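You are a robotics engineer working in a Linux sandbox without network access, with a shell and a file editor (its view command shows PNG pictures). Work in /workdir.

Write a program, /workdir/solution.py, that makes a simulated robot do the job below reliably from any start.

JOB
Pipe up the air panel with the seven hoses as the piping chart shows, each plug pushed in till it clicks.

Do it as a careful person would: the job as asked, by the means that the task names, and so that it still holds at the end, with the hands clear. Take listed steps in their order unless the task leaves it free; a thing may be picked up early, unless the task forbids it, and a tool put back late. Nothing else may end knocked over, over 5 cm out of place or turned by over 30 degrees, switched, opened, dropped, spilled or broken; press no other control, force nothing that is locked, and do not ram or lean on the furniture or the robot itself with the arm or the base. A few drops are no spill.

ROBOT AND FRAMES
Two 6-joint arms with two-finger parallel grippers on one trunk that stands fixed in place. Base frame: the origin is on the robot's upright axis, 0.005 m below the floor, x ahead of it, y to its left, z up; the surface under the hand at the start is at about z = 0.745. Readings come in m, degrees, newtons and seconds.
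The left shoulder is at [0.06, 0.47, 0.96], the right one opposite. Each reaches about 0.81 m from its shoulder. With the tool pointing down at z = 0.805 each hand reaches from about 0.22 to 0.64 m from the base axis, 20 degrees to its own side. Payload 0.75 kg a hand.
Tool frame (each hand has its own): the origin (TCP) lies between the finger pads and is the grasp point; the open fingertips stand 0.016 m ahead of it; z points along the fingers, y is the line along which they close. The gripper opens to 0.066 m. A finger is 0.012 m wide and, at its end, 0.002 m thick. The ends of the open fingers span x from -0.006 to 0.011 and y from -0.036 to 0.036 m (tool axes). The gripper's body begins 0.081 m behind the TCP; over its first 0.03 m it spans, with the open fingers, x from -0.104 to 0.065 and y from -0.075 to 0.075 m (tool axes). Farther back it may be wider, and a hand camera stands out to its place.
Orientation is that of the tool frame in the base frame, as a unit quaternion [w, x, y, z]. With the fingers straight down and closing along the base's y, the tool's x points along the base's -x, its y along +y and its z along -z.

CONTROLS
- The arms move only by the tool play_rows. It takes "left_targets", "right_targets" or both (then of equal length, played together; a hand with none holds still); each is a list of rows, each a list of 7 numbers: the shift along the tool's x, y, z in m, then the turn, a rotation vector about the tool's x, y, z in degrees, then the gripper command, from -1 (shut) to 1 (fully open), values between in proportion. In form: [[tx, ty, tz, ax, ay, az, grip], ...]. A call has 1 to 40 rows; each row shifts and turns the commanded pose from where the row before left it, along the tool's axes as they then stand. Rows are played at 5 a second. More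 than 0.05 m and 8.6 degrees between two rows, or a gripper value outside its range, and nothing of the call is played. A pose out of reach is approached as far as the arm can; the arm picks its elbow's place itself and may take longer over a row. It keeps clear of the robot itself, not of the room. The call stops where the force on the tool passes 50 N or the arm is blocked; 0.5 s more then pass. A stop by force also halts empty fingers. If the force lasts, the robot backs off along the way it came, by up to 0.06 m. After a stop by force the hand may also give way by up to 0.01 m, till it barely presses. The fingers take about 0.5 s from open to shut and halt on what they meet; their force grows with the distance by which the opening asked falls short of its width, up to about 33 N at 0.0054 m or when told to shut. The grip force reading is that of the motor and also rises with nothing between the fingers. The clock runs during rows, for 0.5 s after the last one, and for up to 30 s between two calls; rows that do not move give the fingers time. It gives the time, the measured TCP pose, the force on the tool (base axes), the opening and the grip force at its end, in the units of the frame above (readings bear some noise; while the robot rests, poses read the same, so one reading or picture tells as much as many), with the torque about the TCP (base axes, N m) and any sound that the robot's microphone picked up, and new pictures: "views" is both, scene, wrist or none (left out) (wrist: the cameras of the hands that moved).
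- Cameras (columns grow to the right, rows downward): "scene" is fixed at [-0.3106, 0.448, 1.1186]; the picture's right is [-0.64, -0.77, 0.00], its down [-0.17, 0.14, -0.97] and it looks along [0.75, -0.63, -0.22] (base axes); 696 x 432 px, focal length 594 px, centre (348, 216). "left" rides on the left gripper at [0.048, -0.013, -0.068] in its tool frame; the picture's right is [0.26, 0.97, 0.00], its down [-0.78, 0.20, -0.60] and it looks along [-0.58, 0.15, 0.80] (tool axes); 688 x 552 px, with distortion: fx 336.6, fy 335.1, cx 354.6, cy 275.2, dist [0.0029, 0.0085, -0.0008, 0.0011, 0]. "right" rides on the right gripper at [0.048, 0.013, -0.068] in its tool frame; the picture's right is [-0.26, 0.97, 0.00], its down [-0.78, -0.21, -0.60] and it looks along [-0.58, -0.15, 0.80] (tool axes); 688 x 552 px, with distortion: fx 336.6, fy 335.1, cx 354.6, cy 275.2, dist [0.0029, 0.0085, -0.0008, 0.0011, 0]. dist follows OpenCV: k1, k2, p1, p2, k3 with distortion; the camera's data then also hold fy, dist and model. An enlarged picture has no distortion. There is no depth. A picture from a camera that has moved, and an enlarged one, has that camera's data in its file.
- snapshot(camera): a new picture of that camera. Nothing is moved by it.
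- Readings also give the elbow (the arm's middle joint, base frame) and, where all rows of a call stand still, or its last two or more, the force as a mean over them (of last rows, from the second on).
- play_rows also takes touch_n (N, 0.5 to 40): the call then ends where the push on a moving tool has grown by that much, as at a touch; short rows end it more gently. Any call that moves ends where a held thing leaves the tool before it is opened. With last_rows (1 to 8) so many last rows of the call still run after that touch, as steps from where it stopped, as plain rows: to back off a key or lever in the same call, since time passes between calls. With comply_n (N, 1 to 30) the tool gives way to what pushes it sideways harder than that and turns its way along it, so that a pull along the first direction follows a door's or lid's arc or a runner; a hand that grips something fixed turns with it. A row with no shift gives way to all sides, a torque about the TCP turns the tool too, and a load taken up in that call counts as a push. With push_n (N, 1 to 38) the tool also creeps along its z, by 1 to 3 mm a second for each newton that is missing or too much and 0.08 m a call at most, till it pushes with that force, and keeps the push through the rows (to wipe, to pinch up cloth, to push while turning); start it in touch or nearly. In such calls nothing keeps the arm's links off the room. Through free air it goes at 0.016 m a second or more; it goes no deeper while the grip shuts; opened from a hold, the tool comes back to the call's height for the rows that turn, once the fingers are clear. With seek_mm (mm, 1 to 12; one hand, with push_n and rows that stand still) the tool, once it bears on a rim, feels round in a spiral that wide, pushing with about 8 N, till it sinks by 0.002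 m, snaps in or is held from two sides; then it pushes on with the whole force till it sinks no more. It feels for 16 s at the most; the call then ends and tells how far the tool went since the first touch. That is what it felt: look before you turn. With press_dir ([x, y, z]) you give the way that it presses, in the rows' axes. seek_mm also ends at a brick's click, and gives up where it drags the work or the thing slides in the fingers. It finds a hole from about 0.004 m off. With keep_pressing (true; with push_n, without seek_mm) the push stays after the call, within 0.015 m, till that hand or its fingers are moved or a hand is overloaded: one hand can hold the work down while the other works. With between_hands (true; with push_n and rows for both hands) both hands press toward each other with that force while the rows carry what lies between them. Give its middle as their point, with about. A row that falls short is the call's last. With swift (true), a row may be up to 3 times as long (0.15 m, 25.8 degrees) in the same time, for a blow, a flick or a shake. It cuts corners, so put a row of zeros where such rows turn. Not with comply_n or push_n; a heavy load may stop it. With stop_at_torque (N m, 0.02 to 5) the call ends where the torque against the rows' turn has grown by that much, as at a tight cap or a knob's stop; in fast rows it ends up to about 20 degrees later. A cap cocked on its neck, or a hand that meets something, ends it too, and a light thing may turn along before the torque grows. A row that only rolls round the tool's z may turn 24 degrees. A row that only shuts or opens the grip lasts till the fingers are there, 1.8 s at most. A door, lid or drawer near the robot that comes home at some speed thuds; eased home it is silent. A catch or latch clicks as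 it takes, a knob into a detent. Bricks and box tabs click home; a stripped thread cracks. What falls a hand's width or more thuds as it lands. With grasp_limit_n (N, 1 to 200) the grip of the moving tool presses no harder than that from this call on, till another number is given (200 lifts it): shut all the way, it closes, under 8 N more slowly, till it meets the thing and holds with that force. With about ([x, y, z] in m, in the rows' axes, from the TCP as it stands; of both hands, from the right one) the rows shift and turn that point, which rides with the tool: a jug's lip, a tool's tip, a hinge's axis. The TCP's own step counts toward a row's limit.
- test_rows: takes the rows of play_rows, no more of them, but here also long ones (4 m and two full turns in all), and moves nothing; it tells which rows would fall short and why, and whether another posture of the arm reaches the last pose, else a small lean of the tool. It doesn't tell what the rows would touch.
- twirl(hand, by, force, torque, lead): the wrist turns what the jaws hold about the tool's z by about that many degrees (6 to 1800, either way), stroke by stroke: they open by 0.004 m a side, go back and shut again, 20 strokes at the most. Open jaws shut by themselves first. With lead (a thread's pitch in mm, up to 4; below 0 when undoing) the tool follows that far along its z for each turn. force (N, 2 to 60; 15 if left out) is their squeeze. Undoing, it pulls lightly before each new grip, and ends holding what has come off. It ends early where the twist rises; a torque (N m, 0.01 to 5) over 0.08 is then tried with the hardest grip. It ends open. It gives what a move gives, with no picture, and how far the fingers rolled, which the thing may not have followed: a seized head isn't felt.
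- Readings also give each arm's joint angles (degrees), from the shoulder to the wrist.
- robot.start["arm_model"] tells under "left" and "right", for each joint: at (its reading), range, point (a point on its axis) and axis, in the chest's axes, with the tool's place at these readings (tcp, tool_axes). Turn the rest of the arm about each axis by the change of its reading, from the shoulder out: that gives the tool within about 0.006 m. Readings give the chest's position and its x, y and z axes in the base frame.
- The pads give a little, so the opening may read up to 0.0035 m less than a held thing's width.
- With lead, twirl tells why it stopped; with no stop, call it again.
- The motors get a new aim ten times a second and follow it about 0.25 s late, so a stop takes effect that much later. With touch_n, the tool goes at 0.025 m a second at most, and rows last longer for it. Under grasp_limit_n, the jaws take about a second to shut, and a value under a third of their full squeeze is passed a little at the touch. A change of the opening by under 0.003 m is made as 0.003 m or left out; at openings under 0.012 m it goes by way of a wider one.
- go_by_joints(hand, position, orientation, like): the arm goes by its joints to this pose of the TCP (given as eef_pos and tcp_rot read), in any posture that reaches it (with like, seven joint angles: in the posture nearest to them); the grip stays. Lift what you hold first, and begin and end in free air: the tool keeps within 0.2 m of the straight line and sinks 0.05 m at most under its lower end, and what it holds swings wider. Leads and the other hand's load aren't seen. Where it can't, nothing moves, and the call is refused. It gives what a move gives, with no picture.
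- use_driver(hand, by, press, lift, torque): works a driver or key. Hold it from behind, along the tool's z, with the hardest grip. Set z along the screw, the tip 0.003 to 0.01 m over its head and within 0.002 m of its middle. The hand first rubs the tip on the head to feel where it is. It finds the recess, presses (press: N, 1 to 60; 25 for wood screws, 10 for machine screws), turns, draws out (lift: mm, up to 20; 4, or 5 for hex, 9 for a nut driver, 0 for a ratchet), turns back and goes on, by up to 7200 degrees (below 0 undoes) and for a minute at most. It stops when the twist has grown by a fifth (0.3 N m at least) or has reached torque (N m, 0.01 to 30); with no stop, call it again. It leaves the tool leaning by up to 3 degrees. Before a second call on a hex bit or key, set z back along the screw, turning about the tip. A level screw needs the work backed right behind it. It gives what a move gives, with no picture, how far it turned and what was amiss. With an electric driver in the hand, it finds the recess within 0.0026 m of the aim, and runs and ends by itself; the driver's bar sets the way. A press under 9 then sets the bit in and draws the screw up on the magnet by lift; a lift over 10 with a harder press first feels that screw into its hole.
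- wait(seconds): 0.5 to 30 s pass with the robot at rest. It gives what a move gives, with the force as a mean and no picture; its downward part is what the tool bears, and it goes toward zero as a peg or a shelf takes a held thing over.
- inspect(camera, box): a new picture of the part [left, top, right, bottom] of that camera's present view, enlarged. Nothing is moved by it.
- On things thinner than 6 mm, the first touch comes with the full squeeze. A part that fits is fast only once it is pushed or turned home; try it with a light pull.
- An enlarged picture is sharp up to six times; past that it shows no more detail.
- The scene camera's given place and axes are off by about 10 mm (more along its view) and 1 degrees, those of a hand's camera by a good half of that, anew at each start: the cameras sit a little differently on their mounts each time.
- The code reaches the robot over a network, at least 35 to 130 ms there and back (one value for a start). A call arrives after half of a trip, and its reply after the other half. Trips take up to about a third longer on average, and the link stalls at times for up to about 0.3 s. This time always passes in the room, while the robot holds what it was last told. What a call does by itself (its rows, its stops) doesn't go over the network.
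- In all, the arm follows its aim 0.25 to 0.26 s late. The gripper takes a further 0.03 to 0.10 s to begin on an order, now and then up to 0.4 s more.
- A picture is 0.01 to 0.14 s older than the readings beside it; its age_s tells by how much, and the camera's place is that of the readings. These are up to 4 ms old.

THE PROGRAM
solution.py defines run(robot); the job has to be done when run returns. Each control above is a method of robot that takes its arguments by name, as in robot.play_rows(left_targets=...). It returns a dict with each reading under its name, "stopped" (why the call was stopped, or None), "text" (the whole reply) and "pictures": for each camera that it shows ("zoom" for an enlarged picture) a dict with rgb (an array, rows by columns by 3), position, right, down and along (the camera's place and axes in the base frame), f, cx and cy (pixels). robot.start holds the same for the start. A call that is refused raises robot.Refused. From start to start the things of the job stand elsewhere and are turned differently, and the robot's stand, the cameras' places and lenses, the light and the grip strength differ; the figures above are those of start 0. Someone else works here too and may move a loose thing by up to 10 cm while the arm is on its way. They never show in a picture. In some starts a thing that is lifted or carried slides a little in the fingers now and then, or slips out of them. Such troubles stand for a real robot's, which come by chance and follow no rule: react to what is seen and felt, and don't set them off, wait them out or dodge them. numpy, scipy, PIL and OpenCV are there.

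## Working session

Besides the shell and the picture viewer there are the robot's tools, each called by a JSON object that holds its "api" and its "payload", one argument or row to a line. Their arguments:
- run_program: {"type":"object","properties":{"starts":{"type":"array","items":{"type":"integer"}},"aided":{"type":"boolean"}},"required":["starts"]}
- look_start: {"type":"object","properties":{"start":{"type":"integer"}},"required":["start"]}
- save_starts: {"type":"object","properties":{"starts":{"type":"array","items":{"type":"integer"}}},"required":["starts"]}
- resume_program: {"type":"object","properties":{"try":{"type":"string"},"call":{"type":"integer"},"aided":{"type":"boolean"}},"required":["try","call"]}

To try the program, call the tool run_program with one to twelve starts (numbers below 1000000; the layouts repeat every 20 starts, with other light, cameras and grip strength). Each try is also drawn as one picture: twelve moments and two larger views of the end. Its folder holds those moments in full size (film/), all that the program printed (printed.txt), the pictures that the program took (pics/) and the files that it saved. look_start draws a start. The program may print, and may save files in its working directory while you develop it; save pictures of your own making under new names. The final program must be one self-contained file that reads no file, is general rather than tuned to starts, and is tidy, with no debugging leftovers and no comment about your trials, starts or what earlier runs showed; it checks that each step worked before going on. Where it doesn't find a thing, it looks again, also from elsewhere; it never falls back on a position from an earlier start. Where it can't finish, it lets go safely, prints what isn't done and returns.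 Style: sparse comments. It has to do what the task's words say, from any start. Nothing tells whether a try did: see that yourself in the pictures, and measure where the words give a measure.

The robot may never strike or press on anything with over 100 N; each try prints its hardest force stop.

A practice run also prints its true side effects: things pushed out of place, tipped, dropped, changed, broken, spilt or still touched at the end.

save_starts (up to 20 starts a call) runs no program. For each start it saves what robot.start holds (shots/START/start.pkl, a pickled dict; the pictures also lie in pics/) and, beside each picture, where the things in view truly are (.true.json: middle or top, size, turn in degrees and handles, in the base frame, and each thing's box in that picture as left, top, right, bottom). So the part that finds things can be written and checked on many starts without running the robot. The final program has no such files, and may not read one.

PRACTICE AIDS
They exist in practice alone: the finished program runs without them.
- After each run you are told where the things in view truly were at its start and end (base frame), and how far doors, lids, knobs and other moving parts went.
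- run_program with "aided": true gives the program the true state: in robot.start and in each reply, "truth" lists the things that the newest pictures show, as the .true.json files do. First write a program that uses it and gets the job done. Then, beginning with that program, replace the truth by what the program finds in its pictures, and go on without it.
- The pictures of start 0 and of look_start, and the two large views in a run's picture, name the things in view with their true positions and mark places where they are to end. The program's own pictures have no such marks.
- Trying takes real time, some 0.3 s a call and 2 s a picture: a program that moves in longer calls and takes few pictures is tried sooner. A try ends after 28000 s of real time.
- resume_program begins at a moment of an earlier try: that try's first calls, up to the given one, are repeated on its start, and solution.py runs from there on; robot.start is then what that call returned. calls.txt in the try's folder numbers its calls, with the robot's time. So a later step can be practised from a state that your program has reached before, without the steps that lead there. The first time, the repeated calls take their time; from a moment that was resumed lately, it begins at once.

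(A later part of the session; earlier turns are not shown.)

{"api": "run_program", "payload": {
  "starts": [0]
}}

```text
start 0: the program ran to its end; ended at 47 s after 42 calls; force stops 0; side effects: none; picture: runs/003_start0/film.png
truly, at the start (base frame, m): blue hose middle [0.36, -0.168, 0.748]; blue plug middle [0.478, -0.146, 0.752], turned -102.0 degrees; blue plug middle [0.469, -0.238, 0.752], turned -118.0 degrees; blue hose middle [0.314, 0.054, 0.748]; blue plug middle [0.406, 0.137, 0.752], turned -82.0 degrees; blue plug middle [0.442, -0.013, 0.752], turned -110.0 degrees; yellow hose middle [0.392, 0.091, 0.748]; yellow plug middle [0.489, 0.085, 0.752], turned -104.0 degrees; yellow plug middle [0.473, 0.059, 0.752], turned -96.0 degrees; yellow hose middle [0.378, -0.426, 0.75]; yellow plug middle [0.477, -0.399, 0.752], turned -85.0 degrees; yellow plug middle [0.451, -0.426, 0.752], turned -79.0 degrees; yellow hose middle [0.361, -0.089, 0.748]; yellow plug middle [0.43, -0.04, 0.752], turned -76.0 degrees; yellow plug middle [0.459, -0.069, 0.752], turned -68.0 degrees; red hose middle [0.33, -0.517, 0.748]
truly, at the end (base frame, m): blue hose middle [0.36, -0.168, 0.748]; blue plug middle [0.478, -0.146, 0.752], turned -102.0 degrees; blue plug middle [0.469, -0.238, 0.752], turned -118.0 degrees; blue hose middle [0.314, 0.054, 0.748]; blue plug middle [0.406, 0.137, 0.752], turned -82.0 degrees; blue plug middle [0.442, -0.013, 0.752], turned -110.0 degrees; yellow hose middle [0.392, 0.091, 0.748]; yellow plug middle [0.489, 0.085, 0.752], turned -104.0 degrees; yellow plug middle [0.473, 0.059, 0.752], turned -96.0 degrees; yellow hose middle [0.378, -0.426, 0.75]; yellow plug middle [0.477, -0.399,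 0.752], turned -85.0 degrees; yellow plug middle [0.451, -0.426, 0.752], turned -79.0 degrees; yellow hose middle [0.361, -0.089, 0.748]; yellow plug middle [0.43, -0.04, 0.752], turned -76.0 degrees; yellow plug middle [0.459, -0.069, 0.752], turned -68.0 degrees; red hose middle [0.33, -0.517, 0.748]
1.2
## play_rows {} 0.69
[1, 0, 0] [ 0.   0.2 -0.1] [-0.2, -0.5, -1.0] 12.2
## play_rows {} 0.86
[1, 0, 0] [-0.7  0.4 -0.1] [0.1, 0.7, -1.1] 13.2
## play_rows {} 0.67
[-1, 0, 0] [0. 0. 0.] [-0.1, -1.2, -1.0] 14.2
## play_rows {} 0.66
[-1, 0, 0] [0. 0. 0.] [1.4, -0.6, -1.6] 15.2
## play_rows {} 0.61
[-1, 0, 0] [ 0.2 -0.3  0.1] [1.7, -2.5, -2.3] 16.2
## play_rows {} 0.65
[-3, 0, 0] [-2.4 -0.5  0.3] [2.1, -3.3, -2.3] 17.2
## play_rows {} 0.88
[3, 0, 0] [-0.5 -0.3 -0.2] [0.3, -1.2, -1.8] 18.2
## play_rows {} 0.61
[0, 1, 0] [0. 0. 0.] [1.5, -0.6, -1.7] 19.2
## play_rows {} 0.64
[0, 1, 0] [ 0.3 -0.4  0.1] [2.9, -3.4, -0.8] 20.2
## play_rows {} 0.68
[0, 1, 0] [-0.1 -0.1  0.1] [3.2, -3.4, -2.4] 21.2
## play_rows {} 0.67
[0, -1, 0] [0.  0.1 0. ] [1.2, -2.3, -1.0] 22.2
## play_rows {} 0.78
[0, -1, 0] [0. 0. 0.] [2.6, -1.2, -1.8] 23.2
## play_rows {} 0.63
[0, -1, 0] [-0.2  0.5 -0.1] [0.3, 0.2, -1.8] 24.2
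## play_rows {} 0.67
[0, -3, 0] [ 1.2 -1.   2.5] [-0.9, 1.5, -1.2] 25.2
## play_rows {} 0.69
[0, 3, 0] [ 0.2 -0.8  0. ] [0.7, -1.8, -0.7] 26.2
## play_rows {} 0.67
[0, 0, 1] [0. 0. 0.] [1.6, -2.1, -1.8] 27.2
## play_rows {} 0.67
[0, 0, 1] [0. 0. 0.] [1.8, -2.8, -2.0] 28.2
## play_rows {} 0.91
[0, 0, 1] [-0.2  0.3  0.2] [2.0, -3.4, -1.4] 29.2
## play_rows {} 0.72
[0, 0, 3] [-0.3  0.5  2.2] [1.1, -2.3, -2.2] 30.2
## play_rows {} 0.68
[0, 0, -1] [0. 0. 0.] [2.0, -2.1, -1.8] 31.2
## play_rows {} 0.62
[0, 0, -1] [0. 0. 0.] [1.9, -2.2, -1.8] 32.2
## play_rows {} 0.43
[0, 0, -1] [ 0.1 -0.2  0.1] [1.9, -2.1, -0.4] 33.2
## play_rows {} 0.45
[0, 0, -3] [ 0.6 -0.7  0. ] [1.2, -2.1, -0.3] 34.2
## play_rows {'views': 'both'} 1.98
err mm [-3.5  1.8 -5.5] deg [ 0.2  0.6 -0.2] [0.0, -0.7, -1.5] None [43.0, 7.8, 0.0, 92.8, 0.3, 80.1, 42.7]
## play_rows {'views': 'both'} 2.01
err mm [ 4.1 -1.2  4.5] deg [ 0.  -0.5 -0.2] [1.6, -0.1, 1.4] None [20.7, 12.1, 0.0, 122.1, -15.7, 27.4, 33.6]
## play_rows {'views': 'both'} 1.82
err mm [-3.8 -3.4 -4.6] deg [-0.5  0.4  0.1] [-1.9, -2.7, -0.1] None [41.0, 23.7, 0.0, 105.0, -21.2, 38.5, 55.9]
## play_rows {'views': 'both'} 1.89
err mm [ 1.  -0.2 -0.5] deg [-0.5 -0.1 -0.1] [-2.5, -3.8, 0.8] None [53.4, 42.6, 0.0, 69.7, -19.4, 57.4, 62.4]
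## play_rows {'views': 'both'} 2.11
err mm [-0.4  3.3 -8.9] deg [-0.4  0.9  0.3] [2.2, 1.7, -0.5] None [35.0, 25.2, 0.0, 73.2, 17.6, 107.2, 36.2]
## test_rows {} 0.12
left hand would fall short: row 1 (row 1: the arm is stretched; short by 0.257 m and 0.0 degrees; no clear posture reaches the last pose from here)
```

```bash
cd /workdir; ls -R runs/003_start0 | head -80; head -c 5000 runs/003_start0/printed.txt; head -20 runs/003_start0/calls.txt
```

```text
runs/003_start0:
calls.txt
film
film.png
log.pkl
pics
printed.txt
solution.py

runs/003_start0/film:
00_0s.png
01_2s.png
02_6s.png
03_7s.png
04_12s.png
05_22s.png
06_28s.png
07_37s.png
08_39s.png
09_42s.png
10_46s.png
11_47s.png

runs/003_start0/pics:
000_left.json
000_left.png
000_right.json
000_right.png
000_scene.json
000_scene.png
001_left.json
001_left.png
001_scene.json
001_scene.png
002_left.json
002_left.png
002_scene.json
002_scene.png
003_zoom.json
003_zoom.png
004_left.json
004_left.png
004_scene.json
004_scene.png
005_zoom.json
005_zoom.png
006_zoom.json
006_zoom.png
007_left.json
007_left.png
007_scene.json
007_scene.png
008_zoom.json
008_zoom.png
009_zoom.json
009_zoom.png
042_left.json
042_left.png
042_scene.json
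042_scene.png
043_right.json
043_right.png
043_scene.json
043_scene.png
044_right.json
044_right.png
044_scene.json
044_scene.png
045_right.json
045_right.png
045_scene.json
045_scene.png
046_right.json
046_right.png
046_scene.json
046_scene.png
/workdir/runs/003_start0 ['.link', 'solution.py', 'printed.txt', 'pics']
## play_rows {'views': 'both'} 2.13
err mm [-0.2 -1.4 -3.6] deg [0.3 0.3 0.2] [3.6, -3.7, -0.1] None [46.0, 30.8, 0.0, 76.9, -0.1, 72.8, 46.2]
time_s: 2.0
left_eef_pos: [0.3998, 0.1186, 0.8964]
left_tcp_rot: [-0.003, -0.002, 1.0, 0.003]
left_force: [3.6, -3.7, -0.1]
left_mean force: [3.11, -3.68, -0.17]
left_moment: [0.02, 0.0, 0.04]
left_gripper_width: 0.0661
left_grasp_force: 0.0
left_joint angles: [46.0, 30.8, 0.0, 76.9, -0.1, 72.8, 46.2]
left_elbow: [0.202, 0.323, 1.1869]
right_eef_pos: [0.3762, -0.3928, 1.04]
right_tcp_rot: [-0.01, 0.0, 1.0, -0.003]
right_force: [0.6, 0.0, -0.3]
right_mean force: [-0.28, 0.16, -0.16]
right_moment: [-0.02, -0.05, -0.02]
right_gripper_width: 0.0661
right_grasp_force: 0.0
right_joint angles: [13.8, -5.5, 0.0, 100.2, -0.1, 86.5, 13.7]
right_elbow: [0.0901, -0.4631, 1.2641]
left joints allow a turn about the tool's z of: [220.0, -130.0]
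chest position: [0.0001, -0.0001, 0.9599]
chest axes: [[1.0, 0.0, 0.0], [0.0, 1.0, 0.0], [0.0, 0.0, 1.0]]
dict_keys(['stopped', 'text', 'time_s', 'left_eef_pos', 'left_tcp_rot', 'left_force', 'left_mean force', 'left_moment', 'left_gripper_width', 'left_grasp_force', 'left_joint angles', 'left_elbow', 'right_eef_pos', 'right_tcp_rot', 'right_force', 'right_mean force', 'right_moment', 'right_gripper_width', 'right_grasp_force', 'right_joint angles', 'right_elbow', "left joints allow a turn about the tool's z of", 'chest position', 'chest axes', 'pictures'])
## play_rows {'views': 'both'} 1.74
err mm [-2.8 -1.   5.6] deg [-0.3 -0.1 -0.1] [-4.1, 3.7, -0.3] None [43.7, 43.5, 0.0, 64.3, 0.2, 72.0, 43.5]
## inspect {'camera': 'left', 'box': [230, 180, 460, 364]} 0.67
2.97 times; it has an f, cx and cy of its own
{'position': array([0.3985, 0.0866, 0.9135]), 'right': array([-0.2549,  0.9669, -0.006 ]), 'down': array([0.7748, 0.2079, 0.5971]), 'along': array([ 0.5786,  0.1475, -0.8022]), 'f': 998.1, 'cx': 372.7, 'cy': 283.1, 'age_s': 0.049} (548, 688, 3)
## play_rows {'views': 'both'} 2.18
err mm [ 4.4  3.5 -8.2] deg [ 0.3  0.5 -0.2] [2.9, -3.1, -1.9] None [49.7, 39.2, 0.0, 85.8, -28.1, 42.4, 68.3]
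## inspect {'camera': 'left', 'box': [230, 180, 460, 364]} 0.7
## inspect {'camera': 'left', 'box': [300, 230, 415, 322]} 0.61
## play_rows {'views': 'both'} 1.54
err mm [ 0.4  0.7 -0.6] deg [ 0.2 -0.4  0.3] [2.0, -3.3, -1.4] None [50.6, 38.1, 0.0, 86.3, -29.3, 43.0, 70.2]
## inspect {'camera': 'scene', 'box': [160, 20, 340, 200]} 0.46
## inspect {'camera': 'scene', 'box': [100, 240, 216, 330]} 0.57
## play_rows {} 0.78
[0.  0.  0.1] [2.8, -2.2, -1.3]
## play_rows {} 0.66
[0. 0. 0.] [3.1, -2.7, -1.9]
## play_rows {} 0.67
[0. 0. 0.] [2.7, -2.5, -1.7]
## play_rows {} 0.7
[1, 0, 0] [0. 0. 0.] [1.9, -2.8, -1.8] 11.2
## play_rows {} 0.69
[1, 0, 0] [ 0.   0.2 -0.1] [-0.2, -0.5, -1.0] 12.2
## play_rows {} 0.86
[1, 0, 0] [-0.7  0.4 -0.1] [0.1, 0.7, -1.1] 13.2
## play_rows {} 0.67
[-1, 0, 0] [0. 0. 0.] [-0.1, -1.2, -1.0] 14.2
## play_rows {} 0.66
[-1, 0, 0] [0. 0. 0.] [1.4, -0.6, -1.6] 15.2
## play_rows {} 0.61
[-1, 0, 0] [ 0.2 -0.3  0.1] [1.7, -2.5, -2.3] 16.2
## play_rows {} 0.65
[-3, 0, 0] [-2.4 -0.5  0.3] [2.1, -3.3, -2.3] 17.2
## play_rows {} 0.88
[3, 0, 0] [-0.5 -0.3 -0.2] [0.3, -1.2, -1.8] 18.2
## play_rows {} 0.61
[0, 1, 0] [0. 0. 0.] [1.5, -0.6, -1.7] 19.2
## play_rows {} 0.64
[0, 1, 0] [ 0.3 -0.4  0.1] [2.9, -3.4, -0.8] 20.2
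## play_rows {} 0.68
[0, 1, 0] [-0.1 -0.1  0.1] [3.2, -3.4, -2.4] 21.2
## play_rows {} 0.67
[0, -1, 0] [0.  0.1 0. ] [1.2, -2.3, -1.0] 22.2
## play_rows {} 0.78
[0, -1, 0] [0. 0. 0.] [2.6, -1.2, -1.8] 23.2
## play_rows {} 0.63
[0, -1, 0] [-0.2  0.5 -0.1] [0.3, 0.2, -1.8] 24.2
## play_rows {} 0.67
[0, -3, 0] [ 1.2 -1.   2.5] [-0.9, 1.5, -1.2] 25.2
## play_rows {} 0.69
[0, 3, 0] [ 0.2 -0.8  0. ] [0.7, -1.8, -0.7] 26.2
## play_rows {} 0.67
[0, 0, 1] [0. 0. 0.] [1.6, -2.1, -1.8] 27.2
## play_rows {} 0.67
[0, 0, 1] [0. 0. 0.] [1.8, -2.8, -2.0] 28.2
## play_rows {} 0.91
[0, 0, 1] [-0.2  0.3  0.2] [2.0, -3.4, -1.4] 29.2
## play_rows {} 0.72
[0, 0, 3] [-0.3  0.5  2.2] [1.1, -2.3, -2.2] 30.2
## play_rows {} 0.68
[0, 0, -1] [0. 0. 0.] [2.0, -2.1, -1.8] 31.2
## play_rows {} 0.62
[0, 0, -1] [0. 0. 0.] [1.9, -2.2, -1.8] 32.2
## play_rows {} 0.43
[0, 0, -1] [ 0.1 -0.2  0.1] [1.9, -2.1, -0.4] 33.2
## play_rows {} 0.45
[0, 0, -3] [ 0.6 -0.7  0. ] [1.2, -2.1, -0.3] 34.2
## play_rows {'views': 'both'} 1.98
err mm [-3.5  1.8 -5.5] deg [ 0.2  0.6 -0.2] [0.0, -0.7, -1.5] None [43.0, 7.8, 0.0, 92.8, 0.3, 80.1, 42.7]
## play_rows {'views': 'both'} 2.01
err mm [ 4.1 -1.2  4.5] deg [ 0.  -0.5 -0.2] [1.6, -0.1, 1.4] None [20.7, 12.1, 0.0, 122.1, -15.7, 27.4, 33.6]
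## play_rows {'views': 'both'} 1.82
err mm [-3.8 -3.4 -4.6] deg [-0.5  0.4  0.1] [-1.9, -2.7, -0.1] None [41.0, 23.7, 0.0, 105.0, -21.2, 38.5, 55.9]
## play_rows {'views': 'both'} 1.89
err mm [ 1.  -0.2 -0.5] deg [-0.5 -0.1 -0.1] [-2.5, -3.8, 0.8] None [53.4, 42.6, 0.0, 69.7, -19.4, 57.4, 62.4]
## play_rows {'views': 'both'} 21 2.0 s play_rows
2 3.6 s play_rows
3 3.7 s inspect
4 5.5 s play_rows
5 5.7 s inspect
6 5.8 s inspect
7 7.0 s play_rows
8 7.1 s inspect
9 7.2 s inspect
10 8.2 s play_rows
11 9.2 s play_rows
12 10.2 s play_rows
13 11.2 s play_rows
14 12.2 s play_rows
15 13.2 s play_rows
16 14.2 s play_rows
17 15.2 s play_rows
18 16.2 s play_rows
19 17.2 s play_rows
20 18.2 s play_rows
```

```bash
cd /workdir; cat > mont.py <<'EOF'
import sys,cv2,numpy as np
def mont(ims,out,cols=3,w=None):
    ims=[cv2.imread(i) if isinstance(i,str) else i for i in ims]
    if w: ims=[cv2.resize(i,(w,int(i.shape[0]*w/i.shape[1])),interpolation=cv2.INTER_AREA) for i in ims]
    H=max(i.shape[0] for i in ims);W=max(i.shape[1] for i in ims)
    n=(len(ims)+cols-1)//cols
    M=np.zeros((n*H,cols*W,3),np.uint8)
    for k,i in enumerate(ims):
        M[k//cols*H:k//cols*H+i.shape[0],k%cols*W:k%cols*W+i.shape[1]]=i
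    cv2.imwrite(out,M)
if __name__=='__main__':
    mont(sys.argv[4:],sys.argv[1],int(sys.argv[2]),int(sys.argv[3]) or None)
EOF
P=runs/003_start0/pics; python mont.py tmp/a.png 3 0 $P/002_left.png $P/003_zoom.png $P/004_left.png $P/005_zoom.png $P/006_zoom.png $P/007_left.png; python mont.py tmp/b.png 3 0 $P/007_scene.png $P/008_zoom.png $P/009_zoom.png $P/043_right.png $P/044_right.png $P/045_right.png
```

```text
(no output)
```

View /workdir/tmp/a.png

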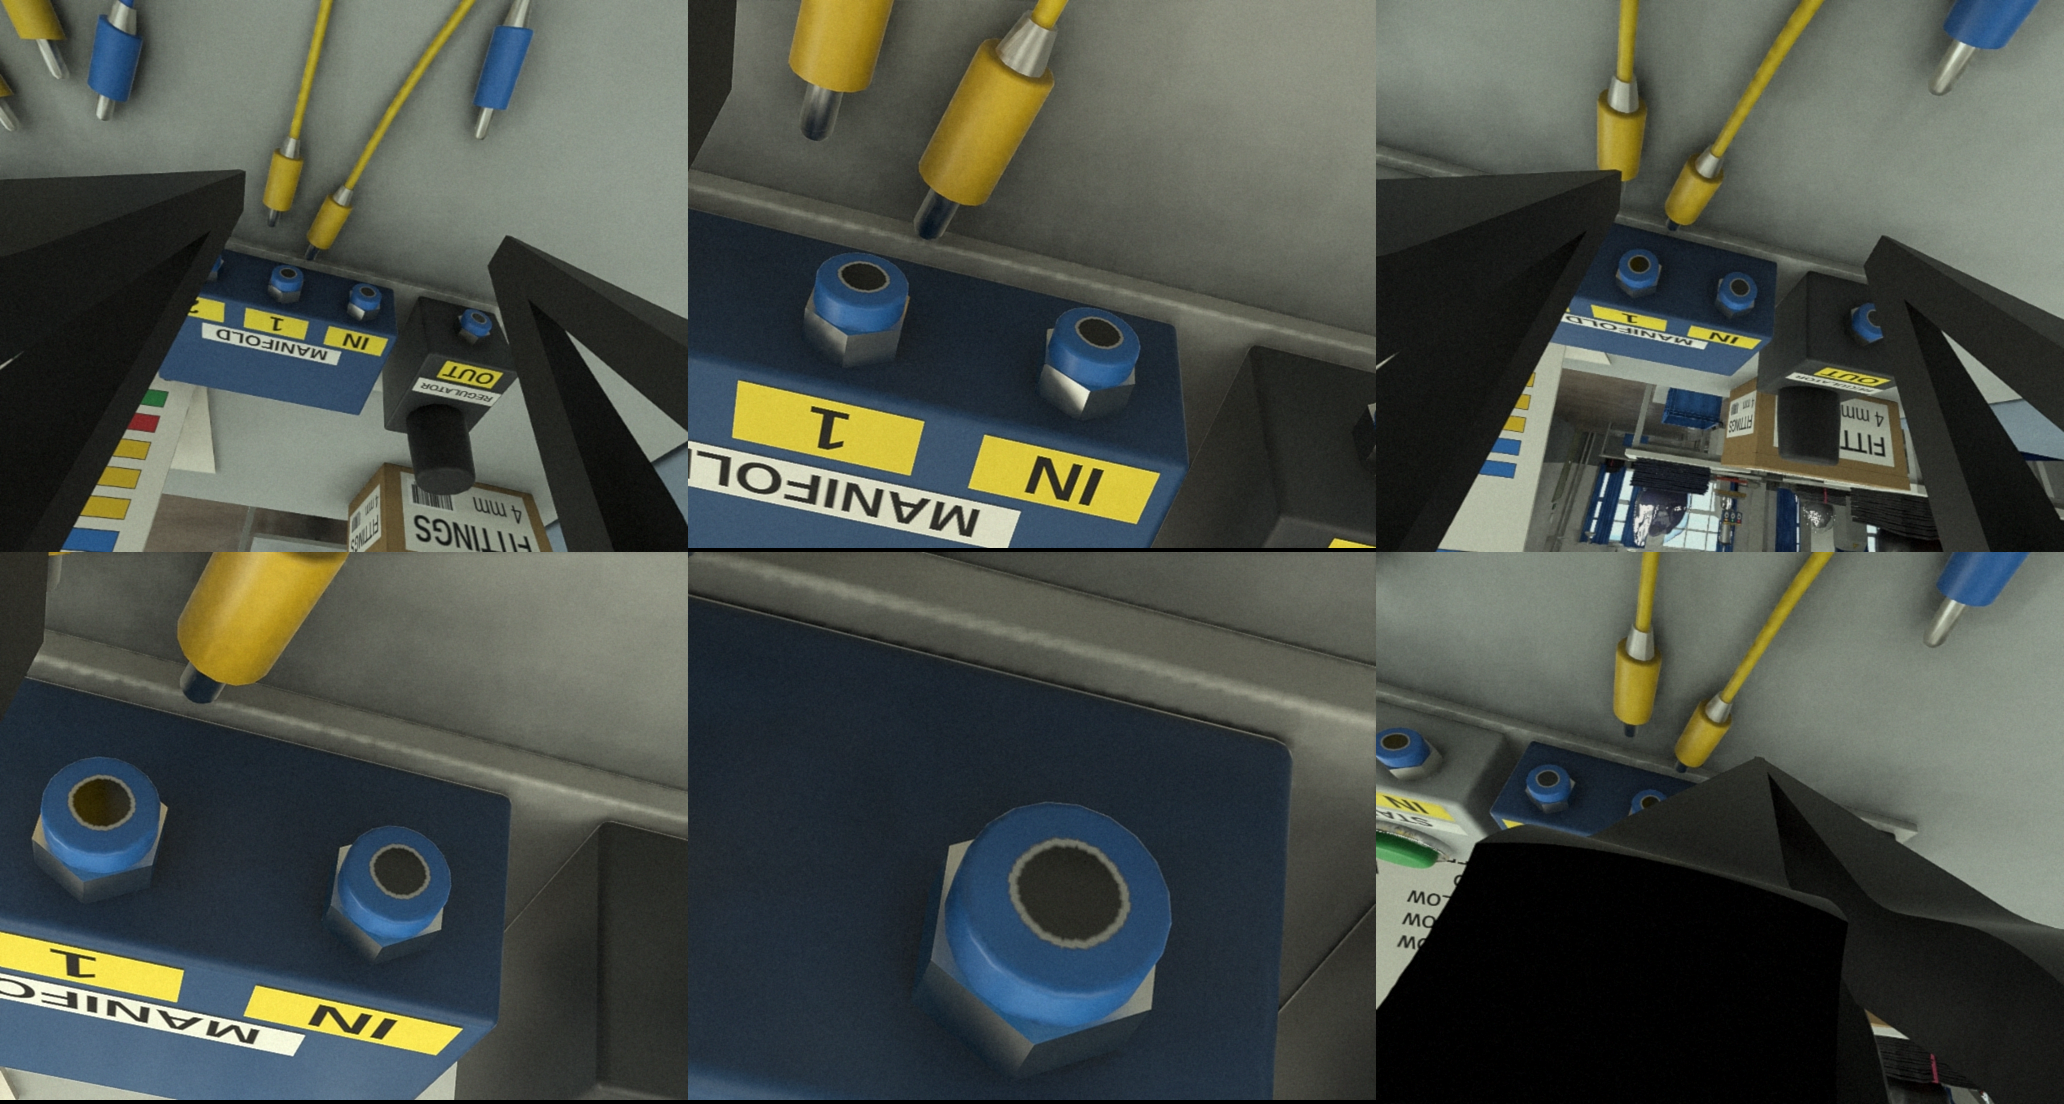

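View /workdir/tmp/b.png

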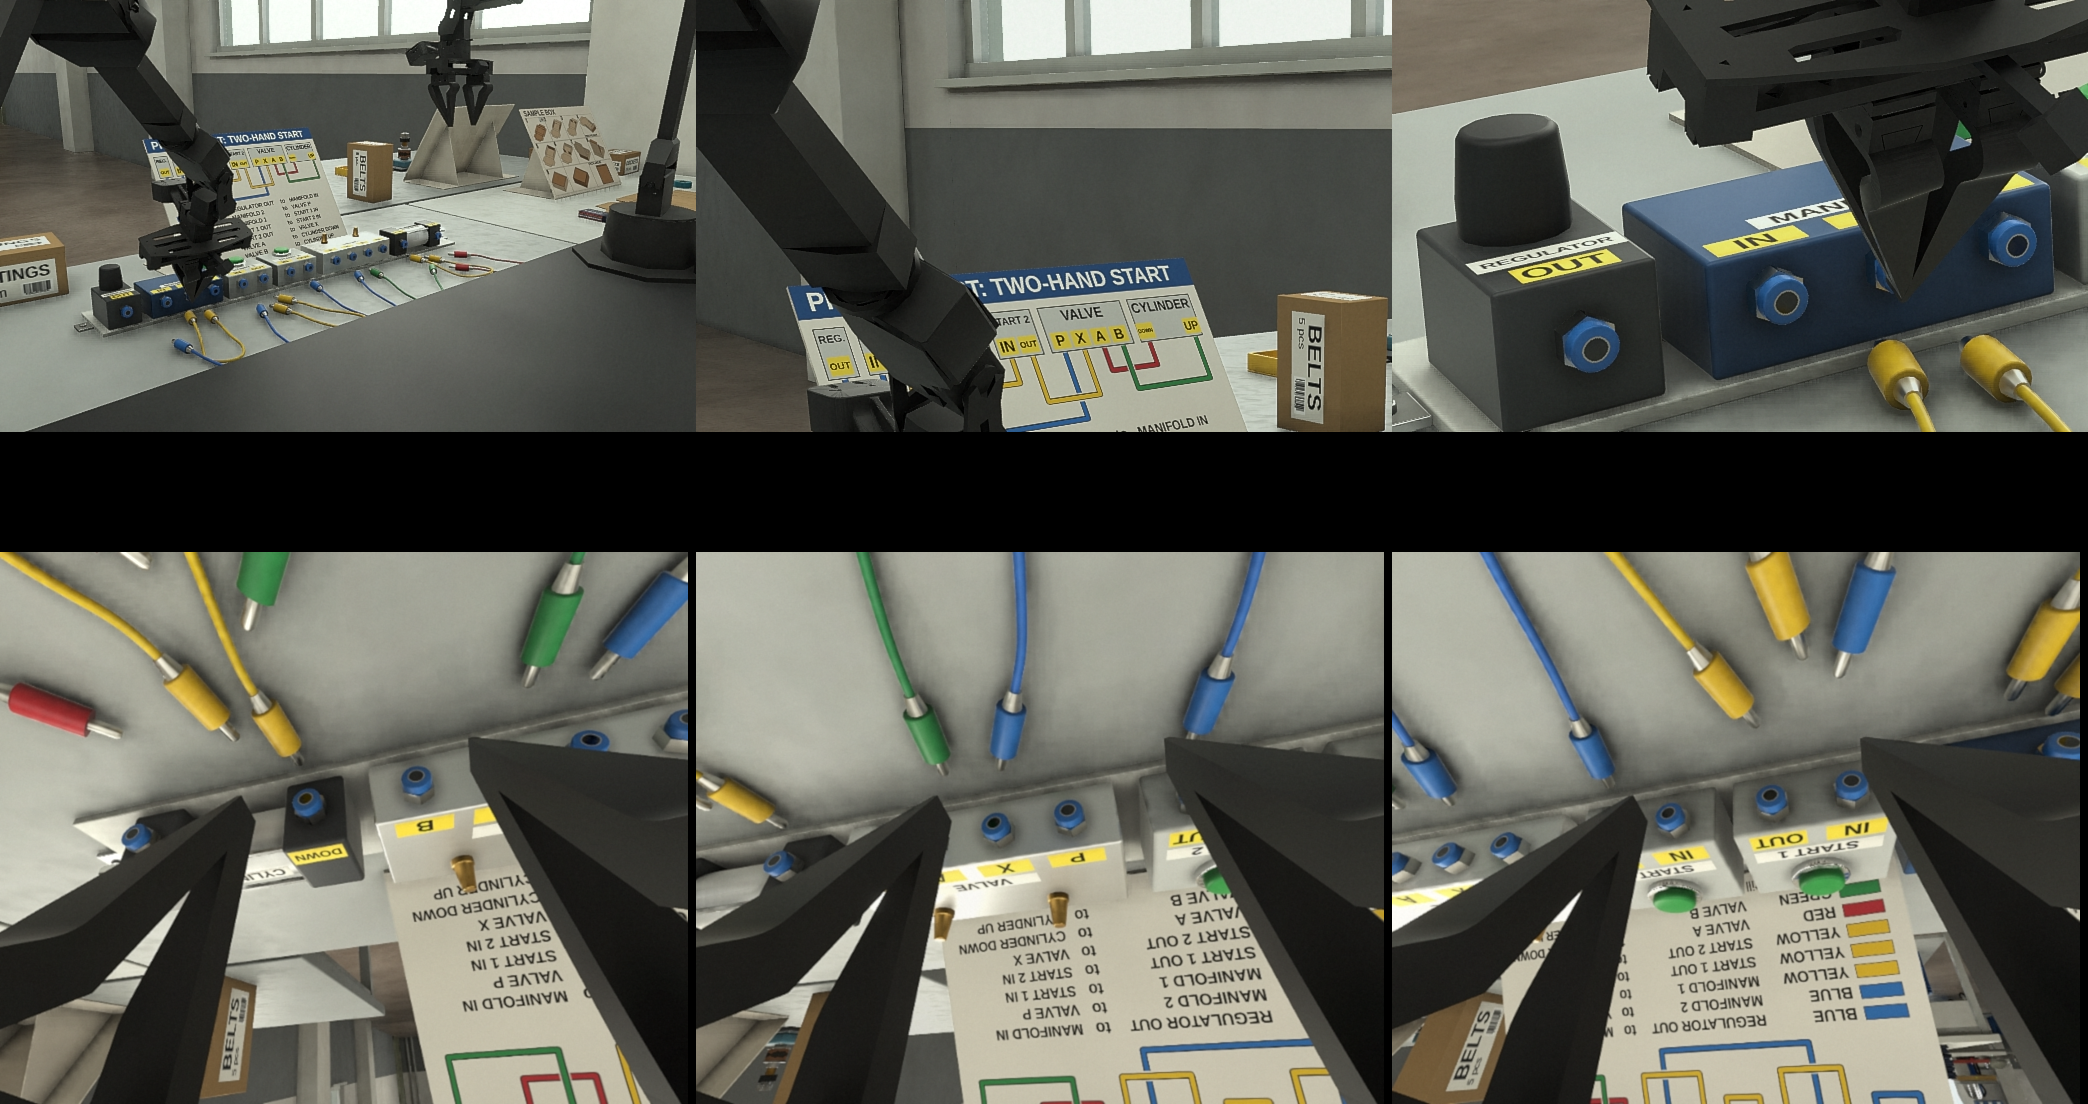

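```bash
cd /workdir; cat > kin.py <<'EOF'
import numpy as np
from scipy.spatial.transform import Rotation as Rot
J6=[0,1,3,4,5,6]
def rodr(w):
    a=np.linalg.norm(w)
    K=np.array([[0,-w[2],w[1]],[w[2],0,-w[0]],[-w[1],w[0],0]])
    if a<1e-9: return np.eye(3)+K
    return np.eye(3)+np.sin(a)/a*K+(1-np.cos(a))/a**2*K@K
def logr(R): return Rot.from_matrix(R).as_rotvec()
def pose(r,h):
    q=r[h+'_tcp_rot']
    return np.array(r[h+'_eef_pos']), Rot.from_quat([*q[1:],q[0]]).as_matrix()
class Kin:
    def __init__(s,start,h):
        m=start['arm_model'][h]; c=np.array(start['chest position']).round(3)
        s.at=np.radians(m['at'])[J6]; s.rng=np.radians(m['range'])[J6]
        s.pt=np.array(m['point'])[J6]+c; a=np.array(m['axis'])[J6]; s.ax=a/np.linalg.norm(a,axis=1)[:,None]
        s.p0=np.array(m['tcp'])+c
        s.R0=Rot.from_matrix(np.array(m['tool_axes']).T).as_matrix()
    def fk(s,q,full=False):
        R=np.eye(3);t=np.zeros(3);A=[];P=[]
        for i in range(6):
            A.append(R@s.ax[i]);P.append(R@s.pt[i]+t)
            Ri=rodr(s.ax[i]*(q[i]-s.at[i]))
            t=t+R@(s.pt[i]-Ri@s.pt[i]);R=R@Ri
        p=R@s.p0+t;R=R@s.R0
        if not full: return p,R
        A=np.array(A);P=np.array(P)
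        return p,R,np.vstack([np.cross(A,p-P).T,A.T]),A,P
    def ik(s,p,R,q):
        q=q.copy()
        for _ in range(50):
            p1,R1,J,_,_=s.fk(q,True)
            e=np.r_[p-p1,logr(R@R1.T)]
            if np.abs(e).max()<1e-7: break
            d=np.linalg.solve(J.T@J+1e-6*np.eye(6),J.T@e)
            q+=d*min(1,0.3/np.abs(d).max())
        return q
EOF
cat > an1.py <<'EOF'
import pickle,sys,numpy as np
from kin import *
np.set_printoptions(suppress=True,linewidth=200,precision=2)
s=pickle.load(open('shots/0/start.pkl','rb'))
log=pickle.load(open('runs/003_start0/log.pkl','rb'))
for h in ['left','right']:
    K=Kin(s,h); pc,Rc=K.p0.copy(),K.R0.copy()
    print(h, K.fk(np.zeros(6),True)[4]*1000,K.fk(np.zeros(6))[0]*1000,K.fk(np.zeros(6))[1],K.fk(np.zeros(6),True)[3])
    for name,k,r in log:
        if name=='play_rows' and h+'_targets' in k:
            for row in k[h+'_targets']:
                pc=pc+Rc@row[:3];Rc=Rc@rodr(np.radians(row[3:6]))
            q=np.radians(r[h+'_joint angles'])[J6]
            p,R=pose(r,h);p1,R1,J,_,_=K.fk(q,True)
            qm=K.ik(p,R,q);qc=K.ik(pc,Rc,q)
            F=np.r_[r.get(h+'_mean force',r[h+'_force']),r[h+'_moment']]
            print((p1-p)*1000,np.degrees(qm),'lag',np.degrees(qc-qm),'tau',J.T@F)
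EOF
python an1.py
```

```text
left [[  60.    470.    912.  ]
 [  60.    470.    960.  ]
 [ 119.56  469.95 1259.97]
 [ 119.48  469.99 1459.99]
 [ 119.55  469.96 1559.97]
 [ 119.5   470.04 1664.71]] [ 119.46  470.07 1759.74] [[ 1.  0. -0.]
 [-0.  1.  0.]
 [ 0. -0.  1.]] [[ 0.  0. -1.]
 [ 0.  1.  0.]
 [ 0.  1. -0.]
 [-0. -0. -1.]
 [-0.  1. -0.]
 [-0. -0. -1.]]
[ 0.11  0.03 -0.2 ] [45.95 30.79 76.88  0.05 72.85 46.12] lag [-0.12 -0.72  0.52 -0.07 -0.27 -0.36] tau [ 0.12 -0.21 -1.34  0.06 -0.95  0.04]
[-0.02  0.21 -0.48] [43.71 43.43 64.33  0.22 71.95 43.48] lag [-0.33  0.22 -0.1  -0.22 -0.28 -0.4 ] tau [0.11 0.72 1.59 0.04 1.04 0.01]
[-0.38  0.14 -0.95] [ 49.67  39.11  85.77 -28.07  42.41  68.22] lag [ 0.36 -0.85  0.39 -0.81  0.09  0.9 ] tau [ 0.28  0.28 -1.05 -0.11 -0.75 -0.03]
[-0.49 -0.18 -0.1 ] [ 50.54  38.1   86.29 -29.32  42.95  70.22] lag [ 0.27 -0.92  0.24  0.02  0.14 -0.04] tau [ 0.09  0.14 -1.15 -0.13 -0.78 -0.  ]
[-0.49 -0.18 -0.2 ] [ 50.54  38.09  86.29 -29.31  42.96  70.21] lag [ 0.27 -0.91  0.24  0.01  0.13 -0.03] tau [ 0.23  0.15 -0.92 -0.08 -0.66 -0.01]
[-0.49 -0.18 -0.2 ] [ 50.54  38.09  86.29 -29.31  42.96  70.21] lag [ 0.27 -0.91  0.24  0.01  0.13 -0.03] tau [ 0.12  0.27 -0.91 -0.1  -0.68 -0.02]
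[-0.49 -0.18 -0.2 ] [ 50.54  38.09  86.29 -29.31  42.96  70.21] lag [ 0.27 -0.91  0.24  0.01  0.13 -0.03] tau [ 0.13  0.19 -0.78 -0.08 -0.57 -0.02]
[-0.49 -0.18 -0.2 ] [ 50.54  38.09  86.29 -29.31  42.96  70.21] lag [ 0.18 -0.8   0.04  0.08  0.17 -0.2 ] tau [ 0.41  0.49 -0.6   0.01 -0.57 -0.03]
[-0.49 -0.38 -0.1 ] [ 50.53  38.08  86.34 -29.33  42.92  70.22] lag [ 0.1  -0.69 -0.2   0.17  0.26 -0.37] tau [ 0.28  0.45  0.17  0.07 -0.08 -0.  ]
[-0.01 -0.13 -0.09] [ 50.56  38.03  86.41 -29.25  43.06  70.17] lag [-0.02 -0.54 -0.47  0.16  0.17 -0.49] tau [-0.32  0.61  0.45  0.04  0.11  0.03]
[-0.01 -0.13 -0.09] [ 50.56  38.03  86.41 -29.25  43.06  70.17] lag [ 0.07 -0.64 -0.27  0.09  0.12 -0.33] tau [ 0.5   0.34 -0.06  0.13 -0.24  0.02]
[-0.01 -0.13 -0.09] [ 50.56  38.03  86.41 -29.25  43.06  70.17] lag [ 0.16 -0.75 -0.07  0.02  0.08 -0.16] tau [-0.26  0.63 -0.01 -0.07 -0.18 -0.01]
[ 0.01 -0.48 -0.1 ] [ 50.6   38.06  86.37 -29.41  43.04  70.31] lag [ 0.22 -0.88  0.16  0.1   0.04 -0.14] tau [ 0.35  0.81 -0.32  0.05 -0.47 -0.01]
[ 0.07 -0.06  0.29] [ 50.77  37.78  86.81 -29.27  42.83  70.59] lag [ 0.32 -0.9   0.31 -0.24  0.13  0.09] tau [ 0.47  0.7  -0.61  0.06 -0.63  0.01]
[0.16 0.08 0.3 ] [ 50.83  37.83  86.71 -29.14  42.98  70.28] lag [-0.01 -0.65 -0.18 -0.16  0.11 -0.1 ] tau [ 0.34  0.76  0.12  0.15 -0.22  0.03]
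[0.16 0.08 0.3 ] [ 50.83  37.83  86.71 -29.14  42.98  70.28] lag [-0.08 -0.77  0.06 -0.21 -0.02 -0.1 ] tau [-0.36  0.7   0.02 -0.05 -0.13  0.03]
[ 0.08 -0.18  0.3 ] [ 50.8   37.85  86.65 -29.05  42.9   70.2 ] lag [-0.13 -0.91  0.36 -0.33 -0.08 -0.02] tau [ 0.21 -0.25 -1.33 -0.12 -0.78  0.03]
[-0.1   0.07 -0.28] [ 50.79  37.79  86.74 -29.01  42.77  70.19] lag [-0.2  -0.98  0.51 -0.42 -0.07 -0.01] tau [ 0.09  0.62 -0.87 -0.09 -0.7   0.01]
[-0.21  0.3  -0.33] [ 50.78  37.78  86.76 -29.02  42.75  70.19] lag [-0.11 -0.84  0.25 -0.37  0.07 -0.01] tau [ 0.43  0.13 -0.61  0.02 -0.48  0.02]
[-0.21  0.3  -0.33] [ 50.78  37.78  86.76 -29.02  42.75  70.19] lag [-0.04 -0.72  0.01 -0.33  0.2  -0.01] tau [-0.5   0.52 -0.41 -0.16 -0.37  0.01]
[-0.12  0.13 -0.28] [ 50.82  37.81  86.73 -29.13  42.98  70.27] lag [-0.   -0.62 -0.21 -0.17  0.11 -0.09] tau [-0.22  0.91  0.48  0.09  0.04  0.05]
[ 0.05 -0.24 -0.06] [ 50.77  37.75  86.26 -28.82  43.36  70.06] lag [ 0.28 -0.19 -0.45 -0.35  0.12  0.11] tau [-0.27  0.87  0.94  0.1   0.36  0.02]
[ 0.07 -0.09  0.04] [ 50.81  37.81  86.2  -28.92  43.25  70.2 ] lag [ 0.01 -0.62  0.33 -0.38 -0.16 -0.02] tau [ 0.38  0.14 -0.39  0.08 -0.3   0.04]
[ 0.07 -0.09  0.04] [ 50.81  37.81  86.2  -28.92  43.25  70.2 ] lag [ 0.01 -0.73  0.31 -0.31 -0.04 -0.12] tau [ 0.18  0.6  -0.34  0.08 -0.41  0.04]
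[ 0.07 -0.09  0.04] [ 50.8   37.8   86.22 -28.91  43.21  70.08] lag [ 0.01 -0.83  0.27 -0.25  0.1  -0.09] tau [ 0.43  0.53 -0.6   0.02 -0.62  0.  ]
[ 0.16 -0.06 -0.21] [ 50.79  37.77  86.18 -28.77  43.38  69.8 ] lag [ 0.03 -0.91  0.28 -0.33  0.05  0.09] tau [ 0.57  0.13 -0.98  0.01 -0.75  0.02]
[ 0.1  -0.02 -0.02] [ 50.82  37.5   86.19 -28.71  43.74  69.79] lag [ 0.   -0.96  0.2  -0.19  0.03 -0.17] tau [ 0.48  0.76 -0.24  0.08 -0.47  0.01]
[ 0.1  -0.02 -0.02] [ 50.82  37.5   86.19 -28.71  43.74  69.79] lag [ 0.   -0.86  0.22 -0.25 -0.08 -0.07] tau [ 0.04  0.5  -0.49 -0.03 -0.48  0.04]
[ 0.1  -0.02 -0.02] [ 50.82  37.5   86.19 -28.71  43.74  69.79] lag [ 0.   -0.75  0.24 -0.32 -0.2   0.02] tau [ 0.16  0.58 -0.42 -0.03 -0.44 -0.03]
[ 0.11 -0.14 -0.07] [ 50.79  37.48  86.22 -28.65  43.63  69.75] lag [ 0.03 -0.62  0.24 -0.45 -0.2   0.15] tau [ 0.1  -0.19 -0.85 -0.11 -0.48  0.  ]
[ 0.04 -0.34  0.19] [ 50.78  37.47  86.31 -28.86  43.22  69.74] lag [ 0.03 -0.28  0.22 -0.44 -0.13  0.43] tau [ 0.35 -0.14 -0.69  0.03 -0.43  0.02]
[-0.28  0.02 -0.32] [42.99  7.77 92.78  0.26 80.06 42.67] lag [ 0.08 -0.29 -0.91 -0.4   0.27  0.44] tau [ 0.12  0.59  0.42  0.06 -0.05  0.05]
right [[  60.   -470.    911.9 ]
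 [  60.   -470.    960.  ]
 [ 119.54 -470.05 1259.97]
 [ 119.48 -470.05 1459.96]
 [ 119.56 -470.05 1559.96]
 [ 119.55 -470.05 1664.69]] [ 119.54 -470.02 1759.71] [[ 1. -0. -0.]
 [ 0.  1. -0.]
 [ 0.  0.  1.]] [[ 0.  0.  1.]
 [ 0.  1.  0.]
 [ 0.  1.  0.]
 [ 0.  0.  1.]
 [ 0.  1.  0.]
 [ 0. -0.  1.]]
[ 0.41 -0.16  0.1 ] [ 20.74  12.08 122.14 -15.67  27.43  33.68] lag [ 0.3   0.26  0.67 -0.09 -0.45  0.22] tau [-0.05 -0.64 -0.65 -0.06 -0.17 -0.01]
[-0.42  0.38 -0.45] [ 40.91  23.66 104.96 -21.11  38.56  55.73] lag [ 0.37  0.18 -0.3   0.39 -0.1   0.07] tau [-0.32  0.13  0.94 -0.04  0.51 -0.03]
[ 0.1  -0.55 -0.52] [ 53.46  42.57  69.67 -19.48  57.38  62.48] lag [ 0.23 -0.11 -0.15  0.71 -0.37 -0.1 ] tau [-0.27  0.04  1.09  0.01  0.83 -0.05]
[-0.43 -0.4  -0.17] [ 35.05  25.32  72.96  17.53 107.3   36.18] lag [-0.36 -1.43  0.46  0.52 -0.17 -0.36] tau [-0.16  0.23 -0.45 -0.04 -0.54  0.05]
```

```bash
cd /workdir; cat > devlib.py <<'EOF'
import numpy as np, pickle, time, os, sys
sys.path.insert(0,'/workdir')
from kin import *
DOWN=np.diag([-1.,1,-1])
FLIP=np.diag([-1.,-1,1])
def ori(yaw=0,pitch=0,roll=0,flip=True):
    R=Rot.from_euler('ZXY',[yaw,roll,-pitch],degrees=True).as_matrix()@DOWN
    return R@FLIP if flip else R
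class Rob:
    def __init__(s,robot):
        s.robot=robot;s.r=robot.start;s.log=[('start',{},robot.start)]
        s.K={h:Kin(robot.start,h) for h in ('left','right')} if 'arm_model' in robot.start else None
        s.cmd={h:pose(s.r,h) for h in ('left','right')}
        s.g={'left':1,'right':1}
    def call(s,name,**k):
        r=getattr(s.robot,name)(**k)
        s.log.append((name,k,r))
        if 'left_eef_pos' in r: s.r=r
        return r
    def q(s,h):
        return s.K[h].ik(*pose(s.r,h),np.radians(s.r[h+'_joint angles'])[J6])
    def solve(s,h,p,R):
        K=s.K[h];best=None
        for q6 in (-2,0,2):
            sg=1 if h=='right' else -1
            d=np.array(p)-K.pt[1]
            q=K.ik(np.array(p),R,np.array([sg*np.arctan2(d[1],d[0]),0.4,1.5,0,1.0,q6]))
            q=(q+np.pi)%(2*np.pi)-np.pi
            p1,R1=K.fk(q)
            if np.linalg.norm(p1-p)<1e-4 and np.linalg.norm(logr(R1@R.T))<1e-3 and (q>K.rng[:,0]+.03).all() and (q<K.rng[:,1]-.03).all() and q[4]>0.1 and q[2]>0.4 and abs(q[3])<1.6: return q
        return None
    def rows(s,h,poses,g):
        p,R=s.cmd[h];out=[]
        for p1,R1 in poses:
            out.append([*map(float,R.T@(p1-p)),*map(float,np.degrees(logr(R.T@R1))),g]);p,R=p1,R1
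        s.cmd[h]=(p,R)
        return out
    def play(s,h,poses,g=None,**k):
        if g is not None: s.g[h]=g
        rows=s.rows(h,poses,s.g[h])
        while len(rows)>40:
            s.call('play_rows',**{h+'_targets':rows[:40]});rows=rows[40:]
        r=s.call('play_rows',**{h+'_targets':rows},**k)
        if r['stopped']: print('STOPPED',r['stopped']); s.cmd[h]=pose(r,h)
        return r
    def goj(s,h,p,R,g=None,hold=2,**k):
        q1=s.solve(h,p,R)
        if q1 is None: print('unreachable',h,p); return None
        K=s.K[h];q0=K.ik(*s.cmd[h],s.q(h))
        for n in range(1,200):
            ps=[K.fk(q0+(q1-q0)*i/n) for i in range(n+1)]
            if all(np.linalg.norm(a[0]-b[0])<.04 and np.linalg.norm(logr(a[1].T@b[1]))<.145 for a,b in zip(ps,ps[1:])): break
        return s.play(h,ps[1:]+[ps[-1]]*hold,g,**k)
    def go(s,h,p,R,g=None,hold=2,step=0.03,**k):
        p0,R0=s.cmd[h];w=logr(R0.T@R);p=np.array(p)
        n=int(max(1,np.ceil(np.linalg.norm(p-p0)/step),np.ceil(np.linalg.norm(w)/.13)))
        ps=[(p0+(p-p0)*i/n,R0@rodr(w*i/n)) for i in range(1,n+1)]
        return s.play(h,ps+[ps[-1]]*hold,g,**k)
    def save(s): pickle.dump(s.log,open('log.pkl','wb'))
EOF
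cat > solution.py <<'EOF'
import sys; sys.path.insert(0,'/workdir')
from devlib import *
def run(robot):
    b=Rob(robot)
    rng=np.random.default_rng(1)
    b.goj('right',[0.33,-0.45,1.0],ori(0,10))
    b.goj('left',[0.33,0.45,1.0],ori(0,10))
    for h,sg in (('left',1),('right',-1)):
        for y in (0.3,0.15,0.03):
            b.goj(h,[0.45,sg*y,0.98],ori(0,25),views='wrist')
        for y in (0.03,0.1,0.2,0.3):
            b.goj(h,[0.49,sg*y,0.86],ori(0,25),views='wrist')
        for i in range(16):
            while True:
                p=np.array([rng.uniform(.44,.52),sg*rng.uniform(0,.25),rng.uniform(.86,.95)])
                R=ori(rng.uniform(-40,40),rng.uniform(5,40),rng.uniform(-20,20))
                if b.solve(h,p,R) is not None: break
            b.goj(h,p,R,views='wrist')
        b.goj(h,[0.40,sg*0.15,0.98],ori(0,10),views='wrist')
        for i in range(6):
            while True:
                p=np.array([rng.uniform(.40,.45),sg*rng.uniform(0,.25),rng.uniform(.87,.95)])
                R=ori(rng.uniform(-40,40),rng.uniform(-10,20),rng.uniform(-20,20),False)
                if b.solve(h,p,R) is not None: break
            b.goj(h,p,R,views='wrist')
        for g in (0.3,-0.3,-0.57,-1):
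            b.go(h,*b.cmd[h],g=g,hold=4,views='wrist')
        b.goj(h,[0.33,sg*0.45,1.0],ori(0,10),g=1)
    b.save()
EOF
```

```text
(no output)
```

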